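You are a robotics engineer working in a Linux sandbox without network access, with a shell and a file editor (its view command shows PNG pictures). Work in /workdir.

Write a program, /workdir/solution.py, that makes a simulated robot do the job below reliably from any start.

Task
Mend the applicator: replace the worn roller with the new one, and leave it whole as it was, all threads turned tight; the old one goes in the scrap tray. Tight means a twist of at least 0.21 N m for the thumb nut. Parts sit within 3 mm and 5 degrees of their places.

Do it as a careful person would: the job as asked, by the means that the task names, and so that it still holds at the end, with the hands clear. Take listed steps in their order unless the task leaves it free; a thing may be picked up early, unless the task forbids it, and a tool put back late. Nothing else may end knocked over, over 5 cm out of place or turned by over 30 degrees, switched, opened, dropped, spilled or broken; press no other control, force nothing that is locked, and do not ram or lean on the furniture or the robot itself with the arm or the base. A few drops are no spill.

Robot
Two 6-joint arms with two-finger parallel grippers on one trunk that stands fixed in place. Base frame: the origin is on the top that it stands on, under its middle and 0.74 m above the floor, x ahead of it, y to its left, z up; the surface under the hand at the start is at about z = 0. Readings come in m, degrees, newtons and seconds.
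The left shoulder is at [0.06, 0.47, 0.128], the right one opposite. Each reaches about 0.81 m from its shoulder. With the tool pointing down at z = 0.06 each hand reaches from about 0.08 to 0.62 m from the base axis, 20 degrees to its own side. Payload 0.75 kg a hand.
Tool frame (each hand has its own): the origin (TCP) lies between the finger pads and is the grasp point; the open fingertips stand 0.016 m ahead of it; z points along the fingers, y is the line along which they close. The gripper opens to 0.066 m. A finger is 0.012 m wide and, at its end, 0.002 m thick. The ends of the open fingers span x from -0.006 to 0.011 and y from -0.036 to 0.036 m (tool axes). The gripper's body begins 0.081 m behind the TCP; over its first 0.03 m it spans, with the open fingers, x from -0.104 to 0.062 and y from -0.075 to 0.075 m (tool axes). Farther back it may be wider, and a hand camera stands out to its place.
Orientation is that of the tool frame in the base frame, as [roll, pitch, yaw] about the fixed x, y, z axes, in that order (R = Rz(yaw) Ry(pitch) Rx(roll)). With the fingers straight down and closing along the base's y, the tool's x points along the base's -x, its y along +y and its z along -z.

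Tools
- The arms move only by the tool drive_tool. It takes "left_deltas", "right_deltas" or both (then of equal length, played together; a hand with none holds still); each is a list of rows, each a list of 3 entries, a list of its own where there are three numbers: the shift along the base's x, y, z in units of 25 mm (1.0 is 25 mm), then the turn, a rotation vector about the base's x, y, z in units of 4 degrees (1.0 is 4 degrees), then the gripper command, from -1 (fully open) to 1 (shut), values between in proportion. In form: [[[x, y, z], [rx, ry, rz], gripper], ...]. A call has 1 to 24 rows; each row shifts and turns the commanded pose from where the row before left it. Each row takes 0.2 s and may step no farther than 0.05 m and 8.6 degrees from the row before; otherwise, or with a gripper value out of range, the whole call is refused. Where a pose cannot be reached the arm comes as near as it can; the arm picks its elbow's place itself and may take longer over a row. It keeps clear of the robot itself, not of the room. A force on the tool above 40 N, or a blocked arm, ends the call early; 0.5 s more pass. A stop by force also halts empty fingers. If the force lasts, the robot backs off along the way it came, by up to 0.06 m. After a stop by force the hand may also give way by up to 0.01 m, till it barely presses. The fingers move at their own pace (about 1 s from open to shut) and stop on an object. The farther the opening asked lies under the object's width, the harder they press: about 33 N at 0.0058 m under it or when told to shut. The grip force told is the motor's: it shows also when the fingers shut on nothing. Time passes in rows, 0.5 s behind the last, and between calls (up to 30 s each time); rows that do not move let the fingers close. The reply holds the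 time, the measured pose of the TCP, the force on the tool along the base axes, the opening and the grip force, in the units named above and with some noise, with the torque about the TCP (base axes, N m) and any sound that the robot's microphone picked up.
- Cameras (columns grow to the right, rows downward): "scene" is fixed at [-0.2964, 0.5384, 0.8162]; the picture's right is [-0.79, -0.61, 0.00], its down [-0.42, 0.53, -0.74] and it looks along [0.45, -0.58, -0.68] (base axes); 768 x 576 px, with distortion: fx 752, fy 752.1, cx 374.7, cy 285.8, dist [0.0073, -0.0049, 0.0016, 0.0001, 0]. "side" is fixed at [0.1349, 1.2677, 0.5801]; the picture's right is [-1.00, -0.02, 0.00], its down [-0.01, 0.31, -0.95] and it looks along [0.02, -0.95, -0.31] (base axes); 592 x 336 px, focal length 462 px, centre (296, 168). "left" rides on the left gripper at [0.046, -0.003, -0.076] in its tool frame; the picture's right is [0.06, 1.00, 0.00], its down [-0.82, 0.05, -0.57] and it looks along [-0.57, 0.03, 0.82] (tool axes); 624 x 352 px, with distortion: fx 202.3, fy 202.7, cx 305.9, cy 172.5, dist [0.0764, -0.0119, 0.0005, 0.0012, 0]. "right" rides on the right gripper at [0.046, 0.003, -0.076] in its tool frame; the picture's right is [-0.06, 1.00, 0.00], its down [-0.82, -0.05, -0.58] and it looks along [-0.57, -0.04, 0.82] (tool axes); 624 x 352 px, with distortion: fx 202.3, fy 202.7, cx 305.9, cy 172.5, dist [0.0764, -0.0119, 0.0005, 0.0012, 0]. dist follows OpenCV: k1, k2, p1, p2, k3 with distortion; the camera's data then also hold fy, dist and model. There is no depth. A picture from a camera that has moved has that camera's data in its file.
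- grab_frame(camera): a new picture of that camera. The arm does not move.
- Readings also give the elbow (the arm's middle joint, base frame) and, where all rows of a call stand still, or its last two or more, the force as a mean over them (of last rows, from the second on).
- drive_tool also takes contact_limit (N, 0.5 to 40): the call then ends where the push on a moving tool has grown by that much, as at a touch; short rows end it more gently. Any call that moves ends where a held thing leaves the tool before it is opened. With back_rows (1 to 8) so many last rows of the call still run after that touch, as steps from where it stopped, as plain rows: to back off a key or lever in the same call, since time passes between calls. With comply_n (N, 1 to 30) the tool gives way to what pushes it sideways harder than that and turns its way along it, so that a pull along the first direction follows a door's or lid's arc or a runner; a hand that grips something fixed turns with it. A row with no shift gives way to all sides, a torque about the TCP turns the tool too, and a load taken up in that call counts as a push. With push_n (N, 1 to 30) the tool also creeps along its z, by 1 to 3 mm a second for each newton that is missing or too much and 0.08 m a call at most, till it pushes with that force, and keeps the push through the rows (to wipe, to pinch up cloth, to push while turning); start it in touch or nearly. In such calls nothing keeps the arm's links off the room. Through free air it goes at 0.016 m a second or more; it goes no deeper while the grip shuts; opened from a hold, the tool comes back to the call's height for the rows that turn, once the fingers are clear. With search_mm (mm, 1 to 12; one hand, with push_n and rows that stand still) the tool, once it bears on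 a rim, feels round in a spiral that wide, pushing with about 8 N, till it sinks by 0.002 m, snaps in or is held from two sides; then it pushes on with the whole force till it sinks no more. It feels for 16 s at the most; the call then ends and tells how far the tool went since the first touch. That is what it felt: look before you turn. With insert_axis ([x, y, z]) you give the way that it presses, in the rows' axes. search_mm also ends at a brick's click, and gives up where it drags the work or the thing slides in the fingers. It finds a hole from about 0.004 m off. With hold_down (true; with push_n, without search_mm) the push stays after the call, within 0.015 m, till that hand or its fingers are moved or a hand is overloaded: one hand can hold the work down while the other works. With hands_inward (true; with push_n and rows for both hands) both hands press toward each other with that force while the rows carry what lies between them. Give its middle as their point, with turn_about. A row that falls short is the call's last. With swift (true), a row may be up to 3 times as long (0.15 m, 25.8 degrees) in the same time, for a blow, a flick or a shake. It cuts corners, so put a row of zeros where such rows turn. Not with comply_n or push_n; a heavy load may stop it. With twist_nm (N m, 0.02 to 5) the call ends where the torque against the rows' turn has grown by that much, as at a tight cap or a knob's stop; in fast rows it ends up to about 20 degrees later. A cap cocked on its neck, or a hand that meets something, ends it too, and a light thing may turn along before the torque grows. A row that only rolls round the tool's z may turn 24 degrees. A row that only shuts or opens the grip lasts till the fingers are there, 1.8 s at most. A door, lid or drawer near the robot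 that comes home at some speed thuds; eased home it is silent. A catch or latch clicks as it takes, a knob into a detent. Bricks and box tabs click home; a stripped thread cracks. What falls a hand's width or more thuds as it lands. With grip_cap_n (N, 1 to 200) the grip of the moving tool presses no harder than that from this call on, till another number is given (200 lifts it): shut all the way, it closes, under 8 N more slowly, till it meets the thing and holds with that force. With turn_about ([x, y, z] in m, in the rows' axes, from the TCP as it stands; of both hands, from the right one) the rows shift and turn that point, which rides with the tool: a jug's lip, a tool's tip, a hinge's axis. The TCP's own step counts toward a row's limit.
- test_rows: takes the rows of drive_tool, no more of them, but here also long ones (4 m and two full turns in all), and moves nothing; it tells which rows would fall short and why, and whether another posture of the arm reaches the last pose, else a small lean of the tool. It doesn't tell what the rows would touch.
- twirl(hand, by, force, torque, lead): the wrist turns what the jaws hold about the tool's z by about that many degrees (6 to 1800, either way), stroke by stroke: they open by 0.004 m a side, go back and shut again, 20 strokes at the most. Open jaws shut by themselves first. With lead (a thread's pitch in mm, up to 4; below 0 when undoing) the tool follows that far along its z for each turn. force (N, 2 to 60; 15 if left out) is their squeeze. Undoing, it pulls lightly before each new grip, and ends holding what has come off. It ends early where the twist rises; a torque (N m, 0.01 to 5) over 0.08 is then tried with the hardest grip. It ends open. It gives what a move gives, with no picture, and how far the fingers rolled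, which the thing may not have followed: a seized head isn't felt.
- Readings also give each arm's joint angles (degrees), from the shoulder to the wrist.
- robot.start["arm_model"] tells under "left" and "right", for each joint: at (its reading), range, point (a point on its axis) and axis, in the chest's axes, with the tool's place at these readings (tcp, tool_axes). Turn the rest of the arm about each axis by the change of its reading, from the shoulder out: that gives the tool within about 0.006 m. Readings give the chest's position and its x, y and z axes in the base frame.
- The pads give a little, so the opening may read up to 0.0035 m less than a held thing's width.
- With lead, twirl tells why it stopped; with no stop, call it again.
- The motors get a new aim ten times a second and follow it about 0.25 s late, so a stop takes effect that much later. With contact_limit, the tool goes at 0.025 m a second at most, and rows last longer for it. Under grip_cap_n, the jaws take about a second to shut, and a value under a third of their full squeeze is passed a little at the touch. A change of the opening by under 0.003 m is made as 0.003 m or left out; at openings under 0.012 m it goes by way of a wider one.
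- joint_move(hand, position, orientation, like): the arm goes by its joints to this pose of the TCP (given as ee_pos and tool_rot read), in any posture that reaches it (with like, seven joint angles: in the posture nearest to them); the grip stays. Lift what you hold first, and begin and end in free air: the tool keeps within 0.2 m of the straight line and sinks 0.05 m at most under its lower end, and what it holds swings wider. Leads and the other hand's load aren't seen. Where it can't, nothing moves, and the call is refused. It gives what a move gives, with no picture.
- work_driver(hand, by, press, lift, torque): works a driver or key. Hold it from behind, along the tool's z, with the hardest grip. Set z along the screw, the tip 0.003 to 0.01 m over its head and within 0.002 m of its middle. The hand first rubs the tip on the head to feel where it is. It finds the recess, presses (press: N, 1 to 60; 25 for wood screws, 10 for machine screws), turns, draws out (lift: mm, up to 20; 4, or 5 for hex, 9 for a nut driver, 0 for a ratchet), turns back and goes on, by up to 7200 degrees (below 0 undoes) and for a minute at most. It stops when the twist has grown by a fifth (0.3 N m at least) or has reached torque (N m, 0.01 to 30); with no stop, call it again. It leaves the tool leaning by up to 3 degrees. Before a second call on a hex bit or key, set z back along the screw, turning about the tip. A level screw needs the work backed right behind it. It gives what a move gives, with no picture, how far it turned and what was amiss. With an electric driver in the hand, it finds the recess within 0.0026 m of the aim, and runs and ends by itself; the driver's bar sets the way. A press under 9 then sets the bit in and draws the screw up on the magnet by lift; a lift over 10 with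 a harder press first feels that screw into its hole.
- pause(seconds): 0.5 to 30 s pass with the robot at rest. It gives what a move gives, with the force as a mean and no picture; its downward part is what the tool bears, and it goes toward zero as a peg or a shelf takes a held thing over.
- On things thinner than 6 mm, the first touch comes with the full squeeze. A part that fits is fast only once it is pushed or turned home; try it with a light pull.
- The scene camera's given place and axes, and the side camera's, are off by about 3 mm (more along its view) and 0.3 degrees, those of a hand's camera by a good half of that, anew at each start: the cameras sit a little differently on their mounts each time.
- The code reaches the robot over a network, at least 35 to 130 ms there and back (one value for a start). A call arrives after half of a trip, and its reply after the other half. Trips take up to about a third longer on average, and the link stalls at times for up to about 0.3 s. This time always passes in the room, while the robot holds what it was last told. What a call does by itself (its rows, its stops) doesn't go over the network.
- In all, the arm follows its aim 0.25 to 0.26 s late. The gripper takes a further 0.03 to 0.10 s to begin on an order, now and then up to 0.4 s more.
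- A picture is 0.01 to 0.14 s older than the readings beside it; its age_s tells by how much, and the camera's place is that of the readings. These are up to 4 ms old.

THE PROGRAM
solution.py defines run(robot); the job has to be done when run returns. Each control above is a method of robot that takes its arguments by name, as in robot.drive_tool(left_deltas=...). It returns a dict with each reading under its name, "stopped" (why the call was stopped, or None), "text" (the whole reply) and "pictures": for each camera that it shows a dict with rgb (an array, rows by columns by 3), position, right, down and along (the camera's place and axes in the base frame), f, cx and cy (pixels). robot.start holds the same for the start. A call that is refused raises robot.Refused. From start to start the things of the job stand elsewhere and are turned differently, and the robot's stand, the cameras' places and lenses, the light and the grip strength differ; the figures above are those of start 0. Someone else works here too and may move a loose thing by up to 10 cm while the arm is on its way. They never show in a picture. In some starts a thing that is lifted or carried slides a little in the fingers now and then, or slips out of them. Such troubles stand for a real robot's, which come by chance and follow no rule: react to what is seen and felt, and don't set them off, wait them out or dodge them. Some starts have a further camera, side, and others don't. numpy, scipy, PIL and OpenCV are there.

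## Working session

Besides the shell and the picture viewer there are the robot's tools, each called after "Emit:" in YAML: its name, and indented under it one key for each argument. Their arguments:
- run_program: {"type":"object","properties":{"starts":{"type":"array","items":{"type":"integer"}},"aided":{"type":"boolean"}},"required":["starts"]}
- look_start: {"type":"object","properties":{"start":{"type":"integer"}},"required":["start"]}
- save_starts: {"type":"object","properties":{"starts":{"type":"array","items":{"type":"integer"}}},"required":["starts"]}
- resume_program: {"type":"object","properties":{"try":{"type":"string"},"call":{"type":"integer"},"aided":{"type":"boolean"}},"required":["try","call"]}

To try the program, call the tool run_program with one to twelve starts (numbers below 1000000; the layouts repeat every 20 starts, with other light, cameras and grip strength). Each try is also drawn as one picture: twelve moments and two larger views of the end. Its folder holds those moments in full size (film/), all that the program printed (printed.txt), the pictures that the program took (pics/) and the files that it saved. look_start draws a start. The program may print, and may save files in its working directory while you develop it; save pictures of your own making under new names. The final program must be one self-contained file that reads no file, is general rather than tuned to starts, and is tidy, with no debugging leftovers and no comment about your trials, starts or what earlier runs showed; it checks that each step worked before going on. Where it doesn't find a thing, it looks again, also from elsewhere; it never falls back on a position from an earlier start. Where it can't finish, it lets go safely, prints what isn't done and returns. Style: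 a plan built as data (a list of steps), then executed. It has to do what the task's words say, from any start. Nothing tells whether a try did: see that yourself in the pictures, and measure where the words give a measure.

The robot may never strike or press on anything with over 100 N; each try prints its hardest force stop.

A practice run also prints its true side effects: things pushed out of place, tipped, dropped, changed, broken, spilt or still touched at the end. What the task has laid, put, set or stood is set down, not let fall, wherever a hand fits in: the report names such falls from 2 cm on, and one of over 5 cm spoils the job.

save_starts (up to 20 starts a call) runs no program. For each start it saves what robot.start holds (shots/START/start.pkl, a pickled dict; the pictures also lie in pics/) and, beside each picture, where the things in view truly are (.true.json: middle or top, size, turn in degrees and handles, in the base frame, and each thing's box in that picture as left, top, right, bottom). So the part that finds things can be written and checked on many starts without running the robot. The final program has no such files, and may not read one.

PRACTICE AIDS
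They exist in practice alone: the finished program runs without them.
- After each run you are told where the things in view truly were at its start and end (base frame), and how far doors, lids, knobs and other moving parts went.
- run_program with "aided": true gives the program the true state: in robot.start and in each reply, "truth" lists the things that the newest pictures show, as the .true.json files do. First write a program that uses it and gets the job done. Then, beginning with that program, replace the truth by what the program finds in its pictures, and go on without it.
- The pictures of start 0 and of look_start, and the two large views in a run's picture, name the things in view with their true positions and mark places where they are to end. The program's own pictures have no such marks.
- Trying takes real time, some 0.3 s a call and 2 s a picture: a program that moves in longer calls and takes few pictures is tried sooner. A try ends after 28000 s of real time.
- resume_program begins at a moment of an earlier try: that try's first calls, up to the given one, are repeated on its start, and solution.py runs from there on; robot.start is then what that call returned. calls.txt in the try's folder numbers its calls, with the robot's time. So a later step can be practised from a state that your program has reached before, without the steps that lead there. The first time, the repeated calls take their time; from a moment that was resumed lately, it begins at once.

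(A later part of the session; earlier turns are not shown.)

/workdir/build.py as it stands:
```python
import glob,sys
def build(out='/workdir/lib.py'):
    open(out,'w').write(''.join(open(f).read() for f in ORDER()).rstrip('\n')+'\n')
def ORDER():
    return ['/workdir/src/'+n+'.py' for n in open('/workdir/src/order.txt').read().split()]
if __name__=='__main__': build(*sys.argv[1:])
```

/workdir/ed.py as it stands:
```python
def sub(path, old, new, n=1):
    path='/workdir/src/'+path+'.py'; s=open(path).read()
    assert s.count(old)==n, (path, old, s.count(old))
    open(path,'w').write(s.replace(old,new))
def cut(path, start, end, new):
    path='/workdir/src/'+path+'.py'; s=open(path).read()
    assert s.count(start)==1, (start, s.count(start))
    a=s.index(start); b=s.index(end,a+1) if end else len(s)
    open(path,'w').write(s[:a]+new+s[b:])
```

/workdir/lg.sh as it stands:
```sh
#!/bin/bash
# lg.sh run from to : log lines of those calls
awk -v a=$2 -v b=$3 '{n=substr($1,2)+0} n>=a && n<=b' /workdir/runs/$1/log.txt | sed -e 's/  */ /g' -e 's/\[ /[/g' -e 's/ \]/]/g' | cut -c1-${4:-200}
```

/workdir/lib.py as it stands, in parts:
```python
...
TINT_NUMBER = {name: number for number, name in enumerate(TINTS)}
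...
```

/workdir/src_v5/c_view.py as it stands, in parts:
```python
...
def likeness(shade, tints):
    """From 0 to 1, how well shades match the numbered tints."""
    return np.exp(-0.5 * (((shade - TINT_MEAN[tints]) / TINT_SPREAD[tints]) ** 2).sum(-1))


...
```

```bash
cd /workdir && ./lg.sh 019_start107 100 160 220
```

```text
[101 172] turn nut z 94.6 r tool [180.3 -43.6 117.4] yaw -123 lean 1.8 q6 -164 lag [0.9 3.1 14.1] w 0.0281 F [-2. -3.5 -5.2] T 0.02 
[105 176] pull False 4 r tool [179.8 -44. 118.6] yaw -123 lean 2.6 q6 -165 lag [1.4 3.5 12.9] w 0.0276 F [0.6 1.8 3.5] T -0.01
[110 183] align 2 miss [-0.9 -0.2 0.2 0.5 -0.1 0.5]
[112 188] turn nut z 95.8 r tool [179.8 -43.3 115.9] yaw -123 lean 0.1 q6 -164 lag [-0.9 0.3 14.6] w 0.0281 F [1.8 5.6 -11.6] T 0.0 
[116 192] pull False 4 r tool [179.2 -44.7 118.] yaw -123 lean 0.8 q6 -165 lag [-0.4 1.7 12.5] w 0.0275 F [1.5 5.3 3.2] T -0.01
[120 201] turn nut z 96.0 r tool [179. -44.8 117.] yaw -124 lean 0.3 q6 -164 lag [-0.2 1.8 13.] w 0.0295 F [1.1 3.8 -0.5] T 0.0 
[122 203] pull True 2 r tool [178.9 -46.6 122.5] yaw -123 lean 1.1 q6 -165 lag [-0.1 3.5 17.4] w 0.0295 F [-0.2 1. -4.2] T 0.01
[122 203] take second nut foot [0.1 -0. 21.] axis [-0.3 0.] r tool [178.9 -46.6 122.5] yaw -123 lean 1.1 q6 -165 lag [-0.1 3.5 17.4] w 0.0295 F [-0.2 1. -4.2] T 0.01
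[122 203] stopover ([80.0, -180.0, 0.0], 0, 0) cpu 0.4
[124 211] travel miss [0.5 -0.5 -1.1 0.5 0.1 -0.2] r tool [79.5 -179.5 97.1] yaw 27 lean 0.5 q6 58 lag [0.5 -0.5 -1.1] w 0.0295 F [-0.6 0.7 1.8] T -0.04
[125 211] sight r True 312 0.95 jump [-2.2 2. 1.3 0.2 0.3 0.1]
[125 211] load True 56 1.00 ag 0.90 foot [0. 0. 21.7] axis [0.4 -0.] d [-0.1 0. 0.7 -0. -0.6 0.] | true [79 -167 85] d [-0.5 -0.9 0.7] tilt 0.3/0 yaw -160.0
[125 211] bare True [80. -180. 0.] 0
[129 216] creep True 3 miss [-0.8 0.1 0.5 0.1 0.2 0.2] r tool [80.8 -180. 26.2] yaw 26 lean 0.3 q6 57 lag [-0.9 0.1 0.3] w 0.0295 F [0.5 0.9 2.1] T 0.03
[131 218] creep False 2 miss [-0.6 -0.4 -20.9 -0.1 0.2 0.2] r tool [80.6 -179.6 22.6] yaw 26 lean 0.1 q6 57 lag [-1.3 -0.2 -2.1] w 0.0295 F [-1.1 -2.8 15.8] T -0.04
[135 218] sight r True 399 0.83 jump [-0.7 -0.3 -0.1 -0.1 -0.2 0.2]
[135 218] confirm second nut False 84 0.98 ag 0.35 at [80.6 -179.5 0.] d [0. 0. 0. 0. 0. 0.] | true [81 -169 9] d [0.9 -0.9 0.] tilt 0.0/0 yaw -160.0
[135 218] T: unscrew the second thumb nut and lay it aside: the second nut is not where it was
[135 218] recover
[138 225] creep True 3 miss [-0.5 -1. 0. 0. 0. -0.2] r tool [79.9 -183.3 78.6] yaw 27 lean 1.9 q6 57 lag [-1. 4.1 9.8] w 0.0535 F [-0.1 0.3 -3.8] T 0.0
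[139 227] travel miss [-0.1 1.8 10.3 1.9 0.1 -0.4] r tool [80.6 -181.3 179.7] yaw 0 lean 1.9 q6 83 lag [-0.1 1.9 10.3] w 0.066 F [0.4 0.6 -3.3] T 0.02
[140 227] sight r True 642 0.97 jump [0.3 -0. 1.1 0.1 -0.1 -0.1]
[140 227] hunt second nut 0.98 loose [79.1 -178.8 1.6] | true [81 -169 9] d [-0.6 -0.2 1.6] tilt 0.0/0 yaw -160.0
[141 230] travel miss [-1.7 2.2 9.1 1.7 -0. 0.3] r tool [80.8 -181.1 180.9] yaw 25 lean 1.7 q6 59 lag [-1.7 2.4 9.1] w 0.066 F [0.1 0.3 -1.5] T -0.01
[142 230] sight r True 717 0.97 jump [-0.1 0.1 -0.1 -0. -0. -0.]
[142 230] hunt second nut 0.99 loose [79.2 -178.9 2.5] | true [81 -169 9] d [-0.5 -0.3 2.5] tilt 0.0/0 yaw -160.0
[142 230] === 3 lift the side plate off and lay it aside (cpu 19)
[142 230] reach_for side plate r use 0 cost 0.0 open 0.062 lean 0 askew 0 tilt 0
[143 234] travel miss [0.3 -0.1 0.1 0.3 0.1 -0.] r tool [178.4 -159.5 129.] yaw 90 lean 0.3 q6 -23 lag [0.3 -0.1 0.] w 0.062 F [0.5 1. 2.1] T 0.0
[144 234] sight r True 556 0.95 jump [-0.1 0.2 -0.7 -0. 0.1 -0.1]
[144 234] confirm side plate True 285 0.99 ag 0.95 at [178.7 -159.6 78.1] d [0. -0. 0.1 0. 0. 0.1] | true [180 -150 83] d [0. -0. 0.1] tilt 0.0/0 yaw 0.05/-90.0
[148 238] creep True 3 miss [0.1 -0.4 0.9 0.2 -0.1 -0.2] r tool [178.6 -159.2 94.1] yaw 90 lean 0.3 q6 -23 lag [0.9 -0.4 1.4] w 0.062 F [-0.3 -0.1 1.8] T -0.01
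[149 238] sight r True 654 0.93 jump [0.1 0.4 0. 0.1 -0. -0.1]
[149 238] confirm side plate True 354 0.99 ag 0.94 at [178.7 -159.8 78.2] d [0. -0.2 0.1 0. -0. 0.] | true [180 -150 83] d [0. -0.2 0.2] tilt 0.0/0 yaw 0.08/-90.0
[150 241] take side plate foot [0.6 0. 15.6] axis [0.2 -0.] r tool [179. -159.2 93.8] yaw 90 lean 0.2 q6 -23 lag [0.6 -0.1 1.7] w 0.0398 F [0.4 2.1 6.5] T 0.02
[155 246] creep True 5 miss [-0.1 -0.1 0.6 0.7 -0.2 -0.3] r tool [179.1 -158.8 119.2] yaw 91 lean 0.9 q6 -23 lag [3.5 0.6 14.5] w 0.0398 F [0.3 4.6 -7.3] T -0.01
[156 246] stopover ([32.0, -132.0, 0.0], 150, 0) cpu 0.5
[158 252] travel miss [-1.4 -0. 2.6 0.8 -0. -0.1] r tool [33. -132.5 88.] yaw -120 lean 0.6 q6 -148 lag [-1.4 0. 2.6] w 0.0398 F [-0.3 1. -0.2] T -0.02
[159 252] sight r True 149 0.76 jump [0.1 0.3 1.5 0.1 -0. 0.]
[159 252] load True 332 0.99 ag 0.95 foot [0.8 -0.1 16.2] axis [-4.3 -0.] d [0.2 -0.1 0.6 -0. 4.5 0.1] | true [35 -123 78] d [-0.4 0.7 0.3] tilt 3.9/4 yaw 150.02/60.0
[159 252] bare True [32. -132. 0.] 150
```

```bash
cd /workdir && cat cv.py; sed -n 1,272p src/c_view.py
```

```text
"""case viewer: cv.py run_start:n,n ...  (re-runs the logged confirm/hunt; shows raw crop + overlay)"""
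from t14 import *
ims=[]; box=int(sys.argv[1])
for a in sys.argv[2:]:
    run,ns=a.split(':'); run=run.replace('_','_start'); C=cases(run); L=dev.log('runs/'+run); bare=scene_bare(C,L)
    for c in C:
        if str(c['n']) in ns.split(',') and c['kind']!='load':
            v,b,part=setup(c,L,bare); t=time.time()
            if c['kind']=='confirm':
                part.state=c['state']; p0=part.pose; s,part.pose=b.match(v,part,p0,tilt=5.0*(not part.stands_on_table()))
            else: s=b.hunt(v,part)
            print(run,c['n'],c['kind'],c['name'],f'{s:.2f} {time.time()-t:.1f}s unsteady {v.unsteady:.1f}',err(c,b,part) if part.pose is not None else '')
            im=geo0.draw(v,[part] if part.pose is not None else [],b.bodies(part),scale=3)
            if box:
                x,y=np.clip(v.pixels(part.middle()),box,v.lens.size-box).astype(int)*3; im=im[y-3*box:y+3*box,x-3*box:x+3*box]; im=cv2.resize(im,(330,330),interpolation=cv2.INTER_AREA)
            else: im=cv2.resize(im,(624,352),interpolation=cv2.INTER_AREA)
            im=im.copy(); cv2.putText(im,f"{run[-2:]} {c['n']} {s:.2f}",(5,20),0,.6,(0,255,255),2); ims.append(im)
mont.mont(ims,'view/m.png',4 if box else 2)

# ---------------------------------------------------------------- pictures

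class Lens:
    """Maps between points in a camera's own frame and its pixels."""

    def __init__(self, picture):
        self.focal = np.array([picture["f"], picture.get("fy", picture["f"])])
        self.middle = np.array([picture["cx"], picture["cy"]]) - 0.5
        self.bend = np.asarray(picture.get("dist", np.zeros(5)), float)
        self.size = np.array(picture["rgb"].shape[1::-1])

    def distort(self, flat):
        k1, k2, p1, p2 = self.bend[:4]
        x, y = flat[..., 0], flat[..., 1]
        r2 = np.minimum(x * x + y * y, 4.5)
        gain = 1 + k1 * r2 + k2 * r2 * r2
        return np.stack([x * gain + 2 * p1 * x * y + p2 * (r2 + 2 * x * x),
                         y * gain + 2 * p2 * x * y + p1 * (r2 + 2 * y * y)], -1)

    def project(self, points):
        flat = np.clip(points[..., :2] / np.maximum(points[..., 2:], 1e-4), -8, 8)
        return self.distort(flat) * self.focal + self.middle

    def rays(self, pixels):
        goal = (np.asarray(pixels, float) - self.middle) / self.focal
        flat = goal.copy()
        for _ in range(8):
            flat += 0.9 * (goal - self.distort(flat))
        return unit(np.concatenate([flat, np.ones_like(flat[..., :1])], -1))


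def stated_pose(picture):
    axes = np.array([picture["right"], picture["down"], picture["along"]], float).T
    return pose(picture["position"], Rotation.from_matrix(axes).as_matrix())


def sample(image, pixels):
    """The image's values at pixels of any array shape, interpolated."""
    flat = np.asarray(pixels, np.float32).reshape(-1, 2)
    padded = np.resize(flat, (len(flat) // 1024 + 1, 1024, 2))
    values = cv2.remap(image, padded, None, cv2.INTER_LINEAR, borderMode=cv2.BORDER_REPLICATE)
    return values.reshape(-1, *image.shape[2:])[:len(flat)].reshape(pixels.shape[:-1] + image.shape[2:])


def shades(colours):
    """Brightness, warmth and greenness of colours that are given relative to the table's."""
    red, green, blue = np.moveaxis(np.asarray(colours, np.float32), -1, 0)
    total = red + green + blue + 0.15
    return np.stack([np.log(total / 3.15), (red - blue) / total, (green - (red + blue) / 2) / total], -1)


def likeness(shade, tints):
    """From 0 to 1, how well shades match the numbered tints."""
    return np.exp(-0.5 * (((shade - TINT_MEAN[tints]) / TINT_SPREAD[tints]) ** 2).sum(-1))


@dataclass
class Fit:
    """How well a picture bears out a fitted pose."""
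    edges: int = 0          # outline points that were found
    share: float = 0.0      # their share of those that should show
    doubt: np.ndarray = field(default_factory=lambda: np.eye(6) * 1e6)     # covariance of the step


class View:
    """One picture, with the best known pose of its camera, which may be off by unsteady degrees."""

    def __init__(self, picture, camera, hidden=None, unsteady=0.0):
        self.lens, self.camera, self.unsteady = Lens(picture), camera, unsteady
        self.rgb = picture["rgb"].astype(np.float32)
        self.clear = np.ones(self.rgb.shape[:2], np.float32) if hidden is None else 1 - hidden.astype(np.float32)
        self.clear[[0, -2, -1]] = self.clear[:, [0, -2, -1]] = 0
        self.rgb /= self.table_colour()
        self.shade = shades(cv2.GaussianBlur(self.rgb, (0, 0), 0.6))

    def table_colour(self):
        """The commonest light, sandy colour where the camera looks at the table."""
        pixels = np.mgrid[2:self.lens.size[0]:5, 2:self.lens.size[1]:5].reshape(2, -1).T
        spots = self.on_level(pixels, 0.0)
        colours = sample(cv2.blur(self.rgb, (3, 3)), pixels) + 1
        warmth = (colours[:, 0] + colours[:, 1]) / 2 / colours[:, 2]
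        sandy = (warmth > 1.04) & (warmth < 1.7) & (colours[:, 0] < 1.4 * colours[:, 1])
        sandy &= (sample(self.clear, pixels) > 0.9) & (np.abs(spots[:, :2] - (0.17, 0.0)) < (0.24, 0.55)).all(1)
        colours = np.log(colours[sandy] if sandy.sum() > 30 else colours)
        colours = colours[colours.sum(1) >= np.median(colours.sum(1))]
        middle = np.median(colours, axis=0)
        for _ in range(4):
            offset = colours - middle
            weight = np.exp(-0.5 * (offset.mean(1) / 0.15) ** 2 - 0.5 * (offset.std(1) / 0.03) ** 2) + 1e-9
            middle = weight @ colours / weight.sum()
        return np.exp(middle).astype(np.float32)

    def pixels(self, points):
        return self.lens.project(carry(inverse(self.camera), points))

    def rays(self, pixels):
        return self.lens.rays(pixels) @ self.camera[:3, :3].T

    def on_level(self, pixels, height):
        rays, eye = self.rays(pixels), self.camera[:3, 3]
        return eye + rays * ((height - eye[2]) / np.minimum(rays[..., 2:], -1e-3))

    def shows(self, pixels):
        return sample(self.clear, pixels) > 0.99

    def probe(self, points, bodies):
        """For each point the picture's shade there, the tint that the bodies would show, and whether it is in view."""
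        eye, pixels = self.camera[:3, 3], self.pixels(points)
        seen = self.shows(pixels) & ((points - eye) @ self.camera[:3, 2] > 0.02)
        tints = np.zeros(len(points), int)
        tints[seen] = cast(bodies, eye, unit(points[seen] - eye))[1]
        return sample(self.shade, pixels), tints, seen

    def agreement(self, body, others):
        """The share of the body's visible pixels that have the colours they should, unless its colour spills over."""
        pixels = self.pixels(carry(body.pose, np.mgrid[-1:2:2, -1:2:2, 0:2].reshape(3, -1).T * body.extent()))
        low, high = np.clip([pixels.min(0) - 6, pixels.max(0) + 6], 1, self.lens.size - 2)
        pitch = max(1.0, np.sqrt(np.prod(high - low) / 4000))
        grid = np.mgrid[low[0]:high[0] + 0.1:pitch, low[1]:high[1] + 0.1:pitch]
        pixels = grid.reshape(2, -1).T
        _, tints, owner = cast([body] + others, self.camera[:3, 3], self.rays(pixels))
        shade, shown = sample(self.shade, pixels), self.shows(pixels)
        right, own = likeness(shade, tints) > 0.05, (owner == 0) & shown
        beside = pitch * cv2.distanceTransform((owner != 0).astype(np.uint8).reshape(grid.shape[1:]), cv2.DIST_L2, 3).ravel()
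        border = shown & (beside > 2) & (beside < 4 + 2 * pitch)
        spilt = ~right & (likeness(shade, TINT_NUMBER[body.solids[0].tint]) > 0.05)
        return right[own].sum() / (own.sum() + 10) * (1 - spilt[border].sum() / (border.sum() + 10))

    def evidence(self, kind, others):
        """A function that tells for many poses at once how much of the picture a thing would explain there."""
        points, normals, tints = kind.skin
        pixels = np.mgrid[:self.lens.size[0]:2, :self.lens.size[1]:2].T
        eye, shade, shape = self.camera[:3, 3], self.shade[::2, ::2], pixels.shape[:2]
        depth, expected, owner = (part.reshape(shape) for part in cast(others, eye, self.rays(pixels).reshape(-1, 3)))
        depth, expected = np.where(owner < 0, np.inf, depth + 0.01), likeness(shade, expected) ** 0.5
        own, tints = np.unique(tints, return_inverse=True)
        own = np.stack([likeness(shade, tint) ** 0.5 for tint in own])
        votes = (own / (own + expected + 0.1) - 0.45) * self.clear[::2, ::2]

        def explained(poses):
            axes = poses[:, :3, :3].transpose(0, 2, 1)
            spots = points @ axes + poses[:, None, :3, 3]
            far = np.linalg.norm(spots - eye, axis=-1)
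            area = np.maximum(((eye - spots) * (normals @ axes)).sum(-1), 0) / far ** 3
            column, row = np.moveaxis(np.clip(np.rint(self.pixels(spots) / 2), 0, (shape[1] - 1, shape[0] - 1)).astype(int), -1, 0)
            return (votes[tints, row, column] * area * (far < depth[row, column])).sum(1)

        return explained

    def outline(self, bodies, others):
        """Visible outline points of the bodies, their normals in the picture and the tints on both sides."""
        eye = self.camera[:3, 3]
        points, directions = [np.zeros((0, 3))], [np.zeros((0, 3))]
        for body in bodies:
            local_eye = carry(inverse(body.pose), eye)
            spacing = np.clip(2.5 * np.linalg.norm(local_eye) / self.lens.focal[0], 0.001, 0.003)
            for solid in body.solids:
                if solid.sharp:
                    found, along = solid.outline(local_eye, spacing)
                    points.append(carry(body.pose, found))
                    directions.append(along @ body.pose[:3, :3].T)
        points, directions = np.vstack(points), np.vstack(directions)
        pixels = self.pixels(points)
        keep = self.shows(pixels) & ((points - eye) @ self.camera[:3, 2] > 0.02)
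        points, directions, pixels = points[keep], directions[keep], pixels[keep]
        normals = unit(self.pixels(points + 1e-4 * directions) - pixels)[:, ::-1] * [1, -1]
        probes = pixels + np.array([-2.0, -0.2, 0.2, 2.0])[:, None, None] * normals
        depth, tints, _ = cast(bodies + others, eye, self.rays(probes.reshape(-1, 2)))
        depth, tints = depth.reshape(4, -1), tints.reshape(4, -1)
        keep = (tints[0] == tints[1]) & (tints[2] == tints[3]) & (tints[1] != tints[2])
        keep &= depth[1:3].max(0) > np.linalg.norm(points - eye, axis=1) - 0.002
        keep &= self.shows(probes).all(0)
        return points[keep], normals[keep], tints[0, keep], tints[3, keep]

    def edges(self, pixels, normals, before, after, reach):
        """Where along each normal the one tint gives way to the other, and how surely."""
        steps = np.arange(-reach - 2, reach + 2.01, 0.5)
        line = pixels[:, None] + steps[:, None] * normals[:, None]
        across = normals[:, None, ::-1] * [0.8, -0.8]
        colours = sum(sample(self.rgb, line + k * across) for k in (-1, 0, 1)) / 3
        slope = np.linalg.norm(colours[:, 2:] - colours[:, :-2], axis=-1)
        left, slope, right = slope[:, 2:-4], slope[:, 3:-3], slope[:, 4:-2]
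        shade = shades(colours)
        first, second = shade[:, :-8], shade[:, 8:]
        before, after = before[:, None], after[:, None]
        match = np.sqrt((likeness(first, before) + 0.01) * (likeness(second, after) + 0.01))
        change = ((second - first) * unit(SHADE_WEIGHT * (TINT_MEAN[after] - TINT_MEAN[before])) * SHADE_WEIGHT).sum(-1)
        score = match ** 0.5 * np.clip(change / 0.3, 0, 1) * slope / (slope + 0.08)
        score *= (slope >= left) & (slope > right) & self.shows(line[:, 4:-4])
        best = (score * np.exp(-0.5 * (steps[4:-4] / reach) ** 2)).argmax(1)
        at = np.arange(len(best)), best
        shift = 0.25 * (right[at] - left[at]) / np.maximum(2 * slope[at] - left[at] - right[at], 1e-6)
        return pixels + (steps[4 + best] + np.clip(shift, -0.3, 0.3))[:, None] * normals, score[at]

    def coarse(self, bodies, others, pivot, spread):
        """The step about the pivot that lays the bodies best over their colours."""
        points = self.outline(bodies, others)[0]
        if len(points) < 8:
            return np.zeros(6)
        pixels = self.pixels(points)
        low, high = np.maximum(pixels.min(0) - 14, 2), np.minimum(pixels.max(0) + 14, self.lens.size - 3)
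        pitch = max(1.5, np.sqrt(np.prod(high - low) / 1500))
        pixels = np.mgrid[low[0]:high[0]:pitch, low[1]:high[1]:pitch].reshape(2, -1).T
        rays, eye = self.rays(pixels), self.camera[:3, 3]
        depth, tints, owner = cast(bodies + others, eye, rays)
        own = (owner >= 0) & (owner < len(bodies))
        nearest = np.linalg.norm(pixels[:, None] - self.pixels(points[::3]), axis=-1)
        keep = own | (nearest.min(1) < 14)
        depth = np.where(own, depth, np.linalg.norm(points[::3] - eye, axis=1)[nearest.argmin(1)])
        local = carry(inverse(pivot), eye + rays * depth[:, None])[keep]
        kinds, tints = np.unique(tints[keep], return_inverse=True)
        maps = np.stack([likeness(self.shade, kind) ** 0.5 for kind in kinds]) + 0.02
        maps = (maps / (maps.sum(0) + 0.05) - 0.3) * self.clear
        weight = np.bincount(tints)[tints] ** -0.5
        weight /= weight.sum()
        to_camera, dice = inverse(self.camera) @ pivot, np.random.default_rng(0)
        middle, scatter = np.zeros(6), np.eye(6)
        for count in (900, 300, 300, 200, 200, 200, 200):
            draws = middle + dice.normal(size=(count, 6)) @ np.linalg.cholesky(scatter).T
            draws[0] = middle
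            steps = draws * spread
            moved = local @ (to_camera[:3, :3] @ turn(steps[:, 3:])).transpose(0, 2, 1)
            spots = self.lens.project(moved + carry(to_camera, steps[:, :3])[:, None])
            column, row = np.moveaxis(np.clip(np.rint(spots), 0, self.lens.size - 1).astype(int), -1, 0)
            score = maps[tints, row, column] @ weight - 0.003 * (draws ** 2).sum(1)
            best = draws[np.argsort(-score)[:20]]
            middle, scatter = best[:8].mean(0), 1.3 * np.cov(best.T) + 0.05 * scatter
        return middle * spread

    def fit(self, bodies, others, pivot, spread, search=True, by_camera=False):
        """Move the bodies as one, about the pivot, till their outlines lie on the picture's.

        spread tells how far off they may be, along and about the pivot's axes.  With
        by_camera the bodies stay where they are, and the camera's pose is corrected instead.
        """
        spread = np.maximum(np.asarray(spread, float), 1e-7)
        camera, places = self.camera, [body.pose for body in bodies]

        def adopt(step):
            motion = pivot @ nudge(step) @ inverse(pivot)
            if by_camera:
                self.camera = inverse(motion) @ camera
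            else:
                for body, place in zip(bodies, places):
                    body.pose = motion @ place
            return np.eye(4) if by_camera else motion

        step = self.coarse(bodies, others, pivot, spread) if search else np.zeros(6)
        to_camera, result = inverse(camera) @ pivot, Fit()
        for reach, slack in ((6, 2.0), (4, 1.0), (2.5, 0.6), (2, 0.4)):
            motion = adopt(step)
            points, normals, before, after = self.outline(bodies, others)
            if len(points) < 8:
                break
            found, score = self.edges(self.pixels(points), normals, before, after, reach)
            local, weight = carry(inverse(motion @ pivot), points), np.where(score > 0.08, score, 0.0)

            def misses(trial):
                return ((self.lens.project(carry(to_camera @ nudge(trial), local)) - found) * normals).sum(1)

            for _ in range(5):
                miss = misses(step)
                slopes = np.stack([misses(step + d) - miss for d in 1e-3 * np.diag(spread)], 1) * 1e3
                trust = weight / (1 + (miss / slack) ** 2) ** 2 / EDGE_NOISE ** 2
                sureness = slopes.T @ (slopes * trust[:, None]) + np.eye(6)
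                step = step - spread * np.linalg.solve(sureness, slopes.T @ (trust * miss) + step / spread)
            good = (weight > 0) & (np.abs(misses(step)) < 1.0)
            result = Fit(int(good.sum()), good.mean(), np.linalg.inv(sureness) * np.outer(spread, spread))
        adopt(step)
        return result
```

```bash
cd /workdir && python3 cv.py 0 019_107:135 && ls runs/019_start107/pics | head -30
```

```text
019_start107 135 confirm second nut 0.34 0.4s unsteady 0.2 (array([-1, -1,  1]), 0, 0)
000_left.json
000_left.png
000_right.json
000_right.png
000_scene.json
000_scene.png
000_side.json
000_side.png
003_scene.json
003_scene.png
004_scene.json
004_scene.png
005_right.json
005_right.png
006_left.json
006_left.png
009_right.json
009_right.png
011_right.json
011_right.png
017_right.json
017_right.png
070_right.json
070_right.png
081_right.json
081_right.png
085_right.json
085_right.png
087_right.json
087_right.png
```

View /workdir/view/m.png

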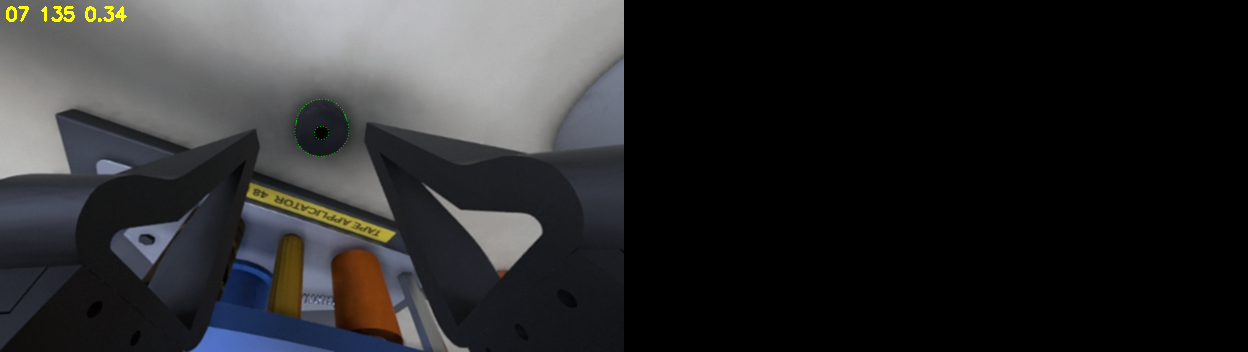

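```bash
cd /workdir && cat hb.sh hb.py t14.py
```

```text
export OMP_NUM_THREADS=1 OPENBLAS_NUM_THREADS=1
python3 hb.py run 0/2 "$@" > /tmp/h0 & python3 hb.py run 1/2 "$@" > /tmp/h1; wait
cat /tmp/h0 /tmp/h1 | sort -k2,3 > "/tmp/h_$1"; awk '{c[$1]++; t+=$6} END {for(k in c) printf "%s %d  ",k,c[k]; print "time",t}' "/tmp/h_$1"; grep -v ^ok "/tmp/h_$1" | tr -s ' '
"""hunt benchmark: hb.py make | hb.py run part/parts filter"""
from t14 import *
import os
if sys.argv[1]=='make':
    out=[]
    for f in sorted(glob.glob('runs/017*'))+sorted(glob.glob('runs/014*')):
        run=f.split('/')[-1]; C=cases(run); L=dev.log(f); bare=scene_bare(C,L); seen={}
        for c in C:
            if c['kind']!='hunt' or c['n']<20 or not c['truth'] or 'tray' in c['name']: continue
            t=c['truth']; t=t['things'] if isinstance(t,dict) else t
            fr=[p for n,p in c['others'] if n=='frame'][0]; sh=np.r_[fr[:2,3]-(0.13 if fr[0,3]<.155 else 0.18,-0.15),0]
            same=[carry(p,KIND[n].middle) for n,p in c['others'] if KIND.get(n) is KIND[c['name']]]
            xs=[x for x in t if 'centre' in x and x['name']==dev.NAMES.get(c['name'],c['name']) and all(np.linalg.norm(x['centre']+sh-m)>.02 for m in same)]
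            pic=list(L[c['pic']][2]['pictures'].values())[0]
            x=xs[0] if xs else None
            if x:
                v=View(pic,c['camera'],cv2.imdecode(c['hidden'],0)); vis=bool(v.shows(v.pixels(x['centre']+sh)[None])[0]); dist=np.linalg.norm(x['centre']-c['camera'][:3,3])
                if not vis: continue
            key=(c['name'],tuple(np.round(np.array(x['centre'])/.01)) if x else None); seen[key]=seen.get(key,0)+1
            if seen[key]>(3 if x else 2): continue
            c=dict(c,run=run,x=x,sh=sh,bare=np.packbits(bare),png=dict(pic,rgb=cv2.imencode('.png',pic['rgb'])[1])); del c['truth']; out.append(c)
    pickle.dump(out,open('/tmp/hb.pkl','wb')); print(len(out),{n:sum(c['name']==n for c in out) for n in KIND})
def load(c):
    L={c['pic']:(0,0,dict(pictures=dict(a=dict(c['png'],rgb=cv2.imdecode(c['png']['rgb'],1)))))}
    v,b,p=setup(c,L,np.unpackbits(c['bare']).reshape(GRID.shape[:2])>0); p.fell=True; return v,b,p
if sys.argv[1]=='run':
    k,m=map(int,sys.argv[2].split('/'))
    for c in [c for c in pickle.load(open('/tmp/hb.pkl','rb')) if sys.argv[3] in c['name']][k::m]:
        v,b,p=load(c); p.pose=p.pose if len(sys.argv)>4 else (raised(p.pose,.3) if p.pose is not None else None); t=time.time(); s=b.hunt(v,p); x=c['x']; t=time.time()-t
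        if x and s:
            d=(p.middle()-c['sh']-x['centre'])*1e3; dt=min(abs(tilt_of(g)-x['tilt']) for g in p.guises(p.pose)); res='ok' if np.linalg.norm(d)<7 and dt<12 else 'near' if np.linalg.norm(d)<25 else 'WRONG'
        else: res='MISS' if x else 'FALSE' if s else 'ok'; d=np.zeros(3); dt=0
        print(res,c['run'][2]+c['run'][-3:].replace('t','_'),c['n'],'S' if v.rgb.shape[0]>400 else 'h',f'{s:.2f} {t:.0f}s',d.round().astype(int),round(dt),x and (np.round(np.array(x['centre'])*1e3).astype(int).tolist(),x['tilt']),flush=True)
"""offline hunts on logged cases: t14.py run:n[:name] ..."""
from lib import *
import pickle, geo0, mont, sys, dev, time, glob
KIND={'first nut':NUT,'second nut':NUT,'side plate':PLATE,'worn roller':WORN_ROLLER,'sound roller':ROLLER,'new roller':ROLLER,'scrap tray':TRAY}
def cases(run):
    out=[]
    with open(f'runs/{run}/cases.pkl','rb') as f:
        while True:
            try: out.append(pickle.load(f))
            except EOFError: return out
def setup(c,L,scene=None):
    pic=list(L[c['pic']][2]['pictures'].values())[0]
    v=View(pic,c['camera'],cv2.imdecode(c['hidden'],0),c['unsteady'])
    b=Bench([(.06,-.47),(.06,.47)])
    for n,p in c['others']:
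        if n=='frame': b.frame=Body(FRAME,p)
        elif n in KIND:
            q=b.parts[n]=Part(n,KIND[n],p); q.state=SEATED if p[2,3]>.012 and abs(p[0,3]-b.frame.pose[0,3])<.005 else LOOSE
    part=b.parts[c['name']]=Part(c['name'],KIND[c['name']],c.get('seat')); part.pose=c['pose']; part.state=LOST
    if scene is not None: b.bare=scene.copy()
    b.map_table(v)
    return v,b,part
def err(c,b,part):
    t=c['truth']; t=t['things'] if isinstance(t,dict) else t
    xs=[x for x in t if 'centre' in x and x['name']==dev.NAMES.get(part.name,part.name)]
    if not xs: return None
    sh=np.r_[b.frame.pose[:2,3]-(0.13 if b.frame.pose[0,3]<.155 else 0.18,-0.15),0]
    m=part.middle()-sh; x=min(xs,key=lambda x:np.linalg.norm(m-x['centre']))
    return np.round((m-x['centre'])*1e3).astype(int),round(tilt_of(part.pose)),x['tilt']
def scene_bare(C,L):
    c=[c for c in C if c['kind']=='hunt'][0]; return setup(c,L)[1].bare
if __name__=='__main__':
    ims=[]
    for a in sys.argv[1:]:
        run,ns=a.split(':'); run=run.replace('_','_start'); C=cases(run); L=dev.log('runs/'+run); bare=scene_bare(C,L)
        for c in C:
            if c['kind']=='hunt' and (str(c['n']) in ns.split(',') or ns=='all' and c['n']>20):
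                v,b,part=setup(c,L,bare); t=time.time(); s=b.hunt(v,part)
                print(run,c['n'],c['name'],'scene' if v.rgb.shape[0]>400 else 'hand',f'{s:.2f} {time.time()-t:.1f}s',*((np.round(part.middle()*1e3),err(c,b,part)) if s else ()),flush=True)
                if len(ims)<12:
                    im=geo0.draw(v,[part] if s else [],b.bodies(part),scale=1); 
                    if im.shape[0]>400: im=im[100:452,100:724].copy()
                    cv2.putText(im,f"{run} {c['n']} {s:.2f}",(5,20),0,.6,(0,255,255),2); ims.append(im)
    mont.mont(ims,'view/m.png',2 if len(ims)<9 else 3)
```

```bash
cd /workdir && ls -la /tmp/hb.pkl /tmp/h_* ; (time bash hb.sh nut) 2>&1 | tail -30
```

```text
-rw-r--r-- 1 agent agent     3520 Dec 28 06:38 /tmp/h_new roller
-rw-r--r-- 1 agent agent     1931 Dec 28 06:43 /tmp/h_worn
-rw-r--r-- 1 agent agent 76063821 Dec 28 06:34 /tmp/hb.pkl
MISS 7_42 219 S 0.00 7s [0 0 0] 0 ([232, -480, 12], 45)
near 7_42 358 S 0.56 7s [ 2 -1 -3] 45 ([77, -343, 12], 45)
MISS 7_42 360 h 0.00 6s [0 0 0] 0 ([77, -343, 12], 45)
near 7_42 362 h 0.60 6s [ 0 -1 -3] 45 ([77, -343, 12], 45)
WRONG 7_43 287 h 0.94 1s [ 23 -164 -115] 179 ([179, -265, 124], 1)
near 7_44 513 h 0.49 5s [2 5 1] 19 ([221, -703, 12], 45)
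near 7_44 567 h 0.84 1s [ 5 -1 1] 180 ([411, -429, 9], 0)
near 7_44 569 h 0.86 1s [3 1 1] 180 ([411, -429, 9], 0)
near 7_44 589 h 0.89 1s [3 1 2] 180 ([411, -429, 9], 0)
MISS 7_46 378 S 0.00 7s [0 0 0] 0 ([179, -266, 127], 1)
WRONG 7_46 380 h 0.70 5s [-260 468 -112] 89 ([179, -266, 127], 1)
WRONG 7_46 392 h 0.99 1s [ 66 -237 -114] 179 ([179, -266, 127], 1)
near 7_46 466 h 0.94 1s [ 6 -2 -4] 2 ([291, -380, 14], 178)
WRONG 7_46 619 h 0.46 8s [-23 387 15] 3 ([326, -643, 17], 62)
MISS 7_46 627 S 0.00 7s [0 0 0] 0 ([326, -643, 17], 62)
WRONG 7_46 639 h 0.64 4s [-399 930 -8] 118 ([326, -643, 17], 62)
near 7_47 432 h 0.76 1s [ 0 -1 1] 180 ([294, -443, 9], 0)
near 7_47 434 h 0.89 1s [0 0 1] 180 ([294, -443, 9], 0)
near 7_47 479 h 0.79 1s [ 0 -1 1] 180 ([168, -364, 9], 0)
near 7_48 207 h 0.75 1s [-1 1 2] 180 ([157, -382, 9], 0)
near 7_48 224 h 0.87 1s [-2 0 2] 180 ([157, -382, 9], 0)
near 7_49 214 h 0.59 7s [ 7 -3 -5] 90 ([366, -389, 14], 90)
near 7_50 535 h 0.85 1s [-1 -1 1] 180 ([180, -413, 9], 0)
MISS 7_50 564 S 0.00 7s [0 0 0] 0 ([190, -440, 12], 45)
near 7_50 574 h 0.64 5s [ 1 -2 -2] 45 ([190, -440, 12], 45)
near 7_50 576 h 0.60 7s [ 1 -3 -2] 45 ([190, -440, 12], 45)

real	2m13.894s
user	3m46.943s
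sys	0m9.991s
```

```bash
cd /workdir && cat runs/019*/log.txt | grep "confirm .* nut" | sed -e 's/  */ /g' | awk '{print $9, $10}' | awk '{printf "%s ", $2}' | tr ' ' '\n' | sort -n | head -40 | tr '\n' ' '; echo; cat runs/019*/log.txt | grep " confirm " | sed -e 's/  */ /g' | awk '$10<0.62' | cut -c1-150
```

```text
0.35 0.43 0.62 0.76 0.81 0.82 0.84 0.85 0.85 0.86 0.86 0.86 0.87 0.87 0.87 0.88 0.88 0.90 0.91 0.91 0.91 0.92 0.92 0.92 0.92 0.92 0.92 0.93 0.93 0.93 0.93 0.93 0.93 0.94 0.94 0.94 0.94 0.94 0.94 0.95 
[192 270] confirm worn roller True 156 0.95 ag 0.56 at [91.4 60.1 0.5] d [-0.3 0. 0.6 0. -0. 0. ] | true [98 66 28] d [-0.6 -0.6 0.5] tilt 0.0/0 yaw -
[197 285] confirm worn roller True 132 0.94 ag 0.59 at [92.1 60.1 -2.5] d [ 0.7 -0. -3. -0.1 -0.1 -0. ] | true [98 66 28] d [ 0.1 -0.6 -2.5] tilt 0.1/
[203 290] confirm worn roller True 164 0.83 ag 0.54 at [92.4 59.7 -2.2] d [ 0.3 -0.4 0.3 0. 0. 0. ] | true [98 66 28] d [ 0.4 -1. -2.2] tilt 0.1/0 yaw
[226 319] confirm new roller False 46 0.31 ag 0.52 at [ 47.2 -49. 21.1] d [0. 0. 0. 0. 0. 0.] | true [ 72 -67 28] d [-1.1 1.5 -6.9] tilt 90.0/0 yaw -1
[438 618] confirm worn roller True 96 0.96 ag 0.47 at [184.4 172.9 1.7] d [-2.8 3. -1. 0. -0. -0. ] | true [192 176 32] d [-1.6 2.1 -2.3] tilt 0.1/0 y
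[135 218] confirm second nut False 84 0.98 ag 0.35 at [ 80.6 -179.5 0. ] d [0. 0. 0. 0. 0. 0.] | true [ 81 -169 9] d [ 0.9 -0.9 0. ] tilt 0.0/0 yaw -1
[363 536] confirm second nut True 97 0.91 ag 0.43 at [ 80.4 -179.8 0.6] d [-0. -0. -0.7 -0. -0. 0. ] | true [ 81 -169 9] d [ 0.7 -1.2 0.6] tilt 0.0/0 
[206 296] confirm worn roller True 149 0.76 ag 0.61 at [165.1 71.6 -2.8] d [-0.5 0.6 -0. -0. -0.1 0. ] | true [161 68 28] d [ 0.1 -0.2 -2.8] tilt 0.1/
[211 307] confirm worn roller True 159 0.81 ag 0.56 at [152.2 72.2 -1.3] d [ 0.1 0.1 0.1 -0. -0.1 -0. ] | true [151 76 28] d [-0.9 -0.7 -1.3] tilt 0.1
[496 711] confirm worn roller True 85 0.97 ag 0.54 at [198.2 213.1 2.3] d [-2. 1. -0.6 -0. 0. -0. ] | true [199 215 32] d [-2.9 1.3 -1.7] tilt 0.0/0 y
[194 294] confirm worn roller True 155 0.80 ag 0.60 at [260.6 60.5 0.1] d [ 0.5 -1.1 0. -0. 0. -0. ] | true [262 65 28] d [ 1.1 -0.3 0.1] tilt 0.1/0 y
[571 776] confirm worn roller True 73 0.92 ag 0.48 at [152.8 153.2 4.2] d [-2.3 2.9 -0.9 0. -0. -0. ] | true [158 153 32] d [-2.5 4.3 0.2] tilt 0.6/0 
```

```bash
cd /workdir && cp /tmp/h_nut /tmp/h_nut_old && PYTHONPATH=. python3 - <<'E'
from ed import *
sub('c_view','''        spilt = ~right & (likeness(shade, TINT_NUMBER[body.solids[0].tint]) > 0.05)
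''','''        alike = likeness(shade, TINT_NUMBER[body.solids[0].tint])
        spilt = ~right & (alike > max(0.05, 0.5 * alike[own].sum() / (own.sum() + 1)))
''')
E
python3 build.py && python3 cv.py 0 019_107:135,363 && (bash hb.sh nut | grep -v "^near" ) 2>&1 | tail -30; awk '{c[$1]++} END {for(k in c) printf "%s %d  ",k,c[k]}' /tmp/h_nut_old
```

```text
019_start107 135 confirm second nut 0.96 0.4s unsteady 0.2 (array([-1, -1,  1]), 0, 0)
019_start107 363 confirm second nut 0.89 0.3s unsteady 0.1 (array([ 1, -1,  1]), 0, 0)
MISS 7  near 23  WRONG 7  ok 29  time 230
WRONG 4_21 213 h 0.41 5s [-158 285 0] 0 ([80, -151, 9], 0)
MISS 4_23 213 S 0.00 8s [0 0 0] 0 ([162, -406, 14], 90)
WRONG 4_23 226 h 0.38 6s [-146 370 68] 29 ([162, -406, 14], 90)
MISS 4_27 216 h 0.00 4s [0 0 0] 0 ([164, -367, 9], 0)
MISS 4_38 214 h 0.00 7s [0 0 0] 0 ([234, -419, 14], 90)
MISS 7_42 219 S 0.00 7s [0 0 0] 0 ([232, -480, 12], 45)
WRONG 7_43 287 h 0.94 1s [ 23 -164 -115] 179 ([179, -265, 124], 1)
MISS 7_46 378 S 0.00 7s [0 0 0] 0 ([179, -266, 127], 1)
WRONG 7_46 380 h 0.71 4s [-28 685 -95] 101 ([179, -266, 127], 1)
WRONG 7_46 392 h 0.99 1s [ 66 -237 -114] 179 ([179, -266, 127], 1)
WRONG 7_46 619 h 0.47 8s [-23 387 15] 3 ([326, -643, 17], 62)
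MISS 7_46 627 S 0.00 7s [0 0 0] 0 ([326, -643, 17], 62)
WRONG 7_46 639 h 0.64 4s [-399 930 -8] 118 ([326, -643, 17], 62)
MISS 7_50 564 S 0.00 7s [0 0 0] 0 ([190, -440, 12], 45)
MISS 9  near 20  WRONG 7  ok 30  
```

```bash
cd /workdir && cat > /tmp/lag.py <<'E'
import re,glob,numpy as np
rows=[]
for f in glob.glob('/workdir/runs/019*/log.txt')+glob.glob('/workdir/runs/017*/log.txt'):
    for l in open(f):
        m=re.search(r'(creep True|creep False|travel|turn|pull).* ([rl]) tool \[(.*?)\].*lean ([\d.]+).* lag \[(.*?)\] w .* F \[(.*?)\]',l)
        if m: rows.append((f.split('/')[-2],l.split()[0],m[1],m[2],np.array(m[3].split(),float),float(m[4]),np.array(m[5].split(),float),np.array(m[6].split(),float)))
for run in ('019','017'):
  for k in ('creep True','creep False','travel','turn','pull'):
    for s in 'rl':
        x=[r for r in rows if r[2]==k and r[3]==s and r[0].startswith(run)]
        if x: print(run,k,s,len(x),np.percentile([np.hypot(*r[6][:2]) for r in x],[50,90,97,99,100]).round(1),'Fxy',np.percentile([np.hypot(*r[7][:2]) for r in x],[50,90,99,100]).round(1))
for r in rows:
    if r[0].startswith('019') and np.hypot(*r[6][:2])>8: print(r)
E
python3 /tmp/lag.py | cut -c1-220 | head -90
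```

```text
019 creep True r 313 [2.2 5.2 6.9 8.5 8.9] Fxy [ 1.   3.7 11.1 15.2]
019 creep True l 30 [1.8 6.5 6.6 6.7 6.8] Fxy [1.2 2.7 3.5 3.6]
019 creep False r 55 [ 2.   4.4  7.2 17.6 26.4] Fxy [ 2.3  6.4 15.5 18.2]
019 creep False l 9 [1.1 2.7 2.9 2.9 2.9] Fxy [2.2 3.1 3.4 3.5]
019 travel r 185 [1.9 3.6 5.4 6.  6.4] Fxy [ 1.1  5.4 12.  13.8]
019 travel l 26 [1.4 2.1 2.5 2.5 2.5] Fxy [1.  1.9 2.4 2.5]
019 turn r 214 [ 1.9  4.5  5.5 24.4 25.4] Fxy [2.7 6.4 8.7 9.6]
019 pull r 80 [2.4 4.  4.7 4.8 4.9] Fxy [ 2.1  6.9 10.7 15.9]
017 creep True r 848 [ 2.2  6.8  8.7  9.9 51.2] Fxy [ 0.9  1.9  8.2 14.3]
017 creep True l 42 [6.7 8.5 9.  9.2 9.2] Fxy [ 2.1 12.1 15.7 15.8]
017 creep False r 151 [1.5 3.4 6.5 7.6 8.2] Fxy [ 3.7  7.1 11.2 14.4]
017 creep False l 6 [1.5 4.5 5.5 5.7 5.9] Fxy [2.  4.4 5.5 5.6]
017 travel r 1490 [2.2 4.9 6.8 8.  9.2] Fxy [ 1.9  4.6  7.  12.7]
017 travel l 450 [3.3 5.6 7.  8.  9.3] Fxy [ 3.3  6.  10.6 12.2]
017 turn r 168 [2.1 3.9 4.7 5.2 5.5] Fxy [2.8 5.5 8.6 9. ]
017 pull r 96 [2.6 4.3 5.2 5.2 5.5] Fxy [ 3.1  6.9 10.3 10.6]
('019_start109', '[589', 'creep False', 'r', array([184.7, -32.1, 118.5]), 0.2, array([-25.8,  -5.7, -11.1]), array([11.3, 14.3,  2.3]))
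('019_start109', '[603', 'turn', 'r', array([184.5, -30.4, 114. ]), 2.6, array([24. ,  2.9, 11.5]), array([0.7, 0.8, 6.6]))
('019_start109', '[608', 'turn', 'r', array([184.4, -31.1, 118.7]), 0.8, array([24.1,  3.7, 10.9]), array([-0.6, -1.7,  4.6]))
('019_start109', '[613', 'turn', 'r', array([184.6, -30.9, 111.3]), 0.8, array([24.8,  4. , 11.5]), array([ 0.1, -1.1,  7.8]))
('019_start109', '[617', 'turn', 'r', array([184.4, -30.9, 111.2]), 0.9, array([25.1,  4.1, 10.1]), array([-0.8, -3.2,  8.7]))
('019_start107', '[380', 'creep False', 'r', array([179.4, -42.2, 118.9]), 1.3, array([ -5.5,  -8.4, -14.8]), array([ 3.3,  6.7, 17.8]))
('019_start112', '[300', 'creep True', 'r', array([   7.7, -204.1,   22.4]), 1.6, array([-1.6,  8.7,  8.6]), array([-0.3,  0.4, -6.4]))
('019_start113', '[320', 'creep True', 'r', array([  91.9, -167.2,   24.5]), 1.2, array([ 1.1,  8.7, 12.4]), array([ 0.4,  1.4, -6.4]))
('019_start115', '[295', 'creep True', 'r', array([ -24.1, -169.2,   23.5]), 1.9, array([ 0.4,  8.5, 11.7]), array([-0.9, -0.3, -5.9]))
('019_start115', '[324', 'creep True', 'r', array([ 259.4, -361.3,   27.6]), 1.1, array([7.9, 4.2, 6.6]), array([-0.8, -1. , -3. ]))
('019_start110', '[268', 'creep True', 'r', array([ -26.8, -169.9,   23.6]), 1.7, array([-4.1,  7.2, 12. ]), array([ 0.2,  0.6, -6.2]))
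```

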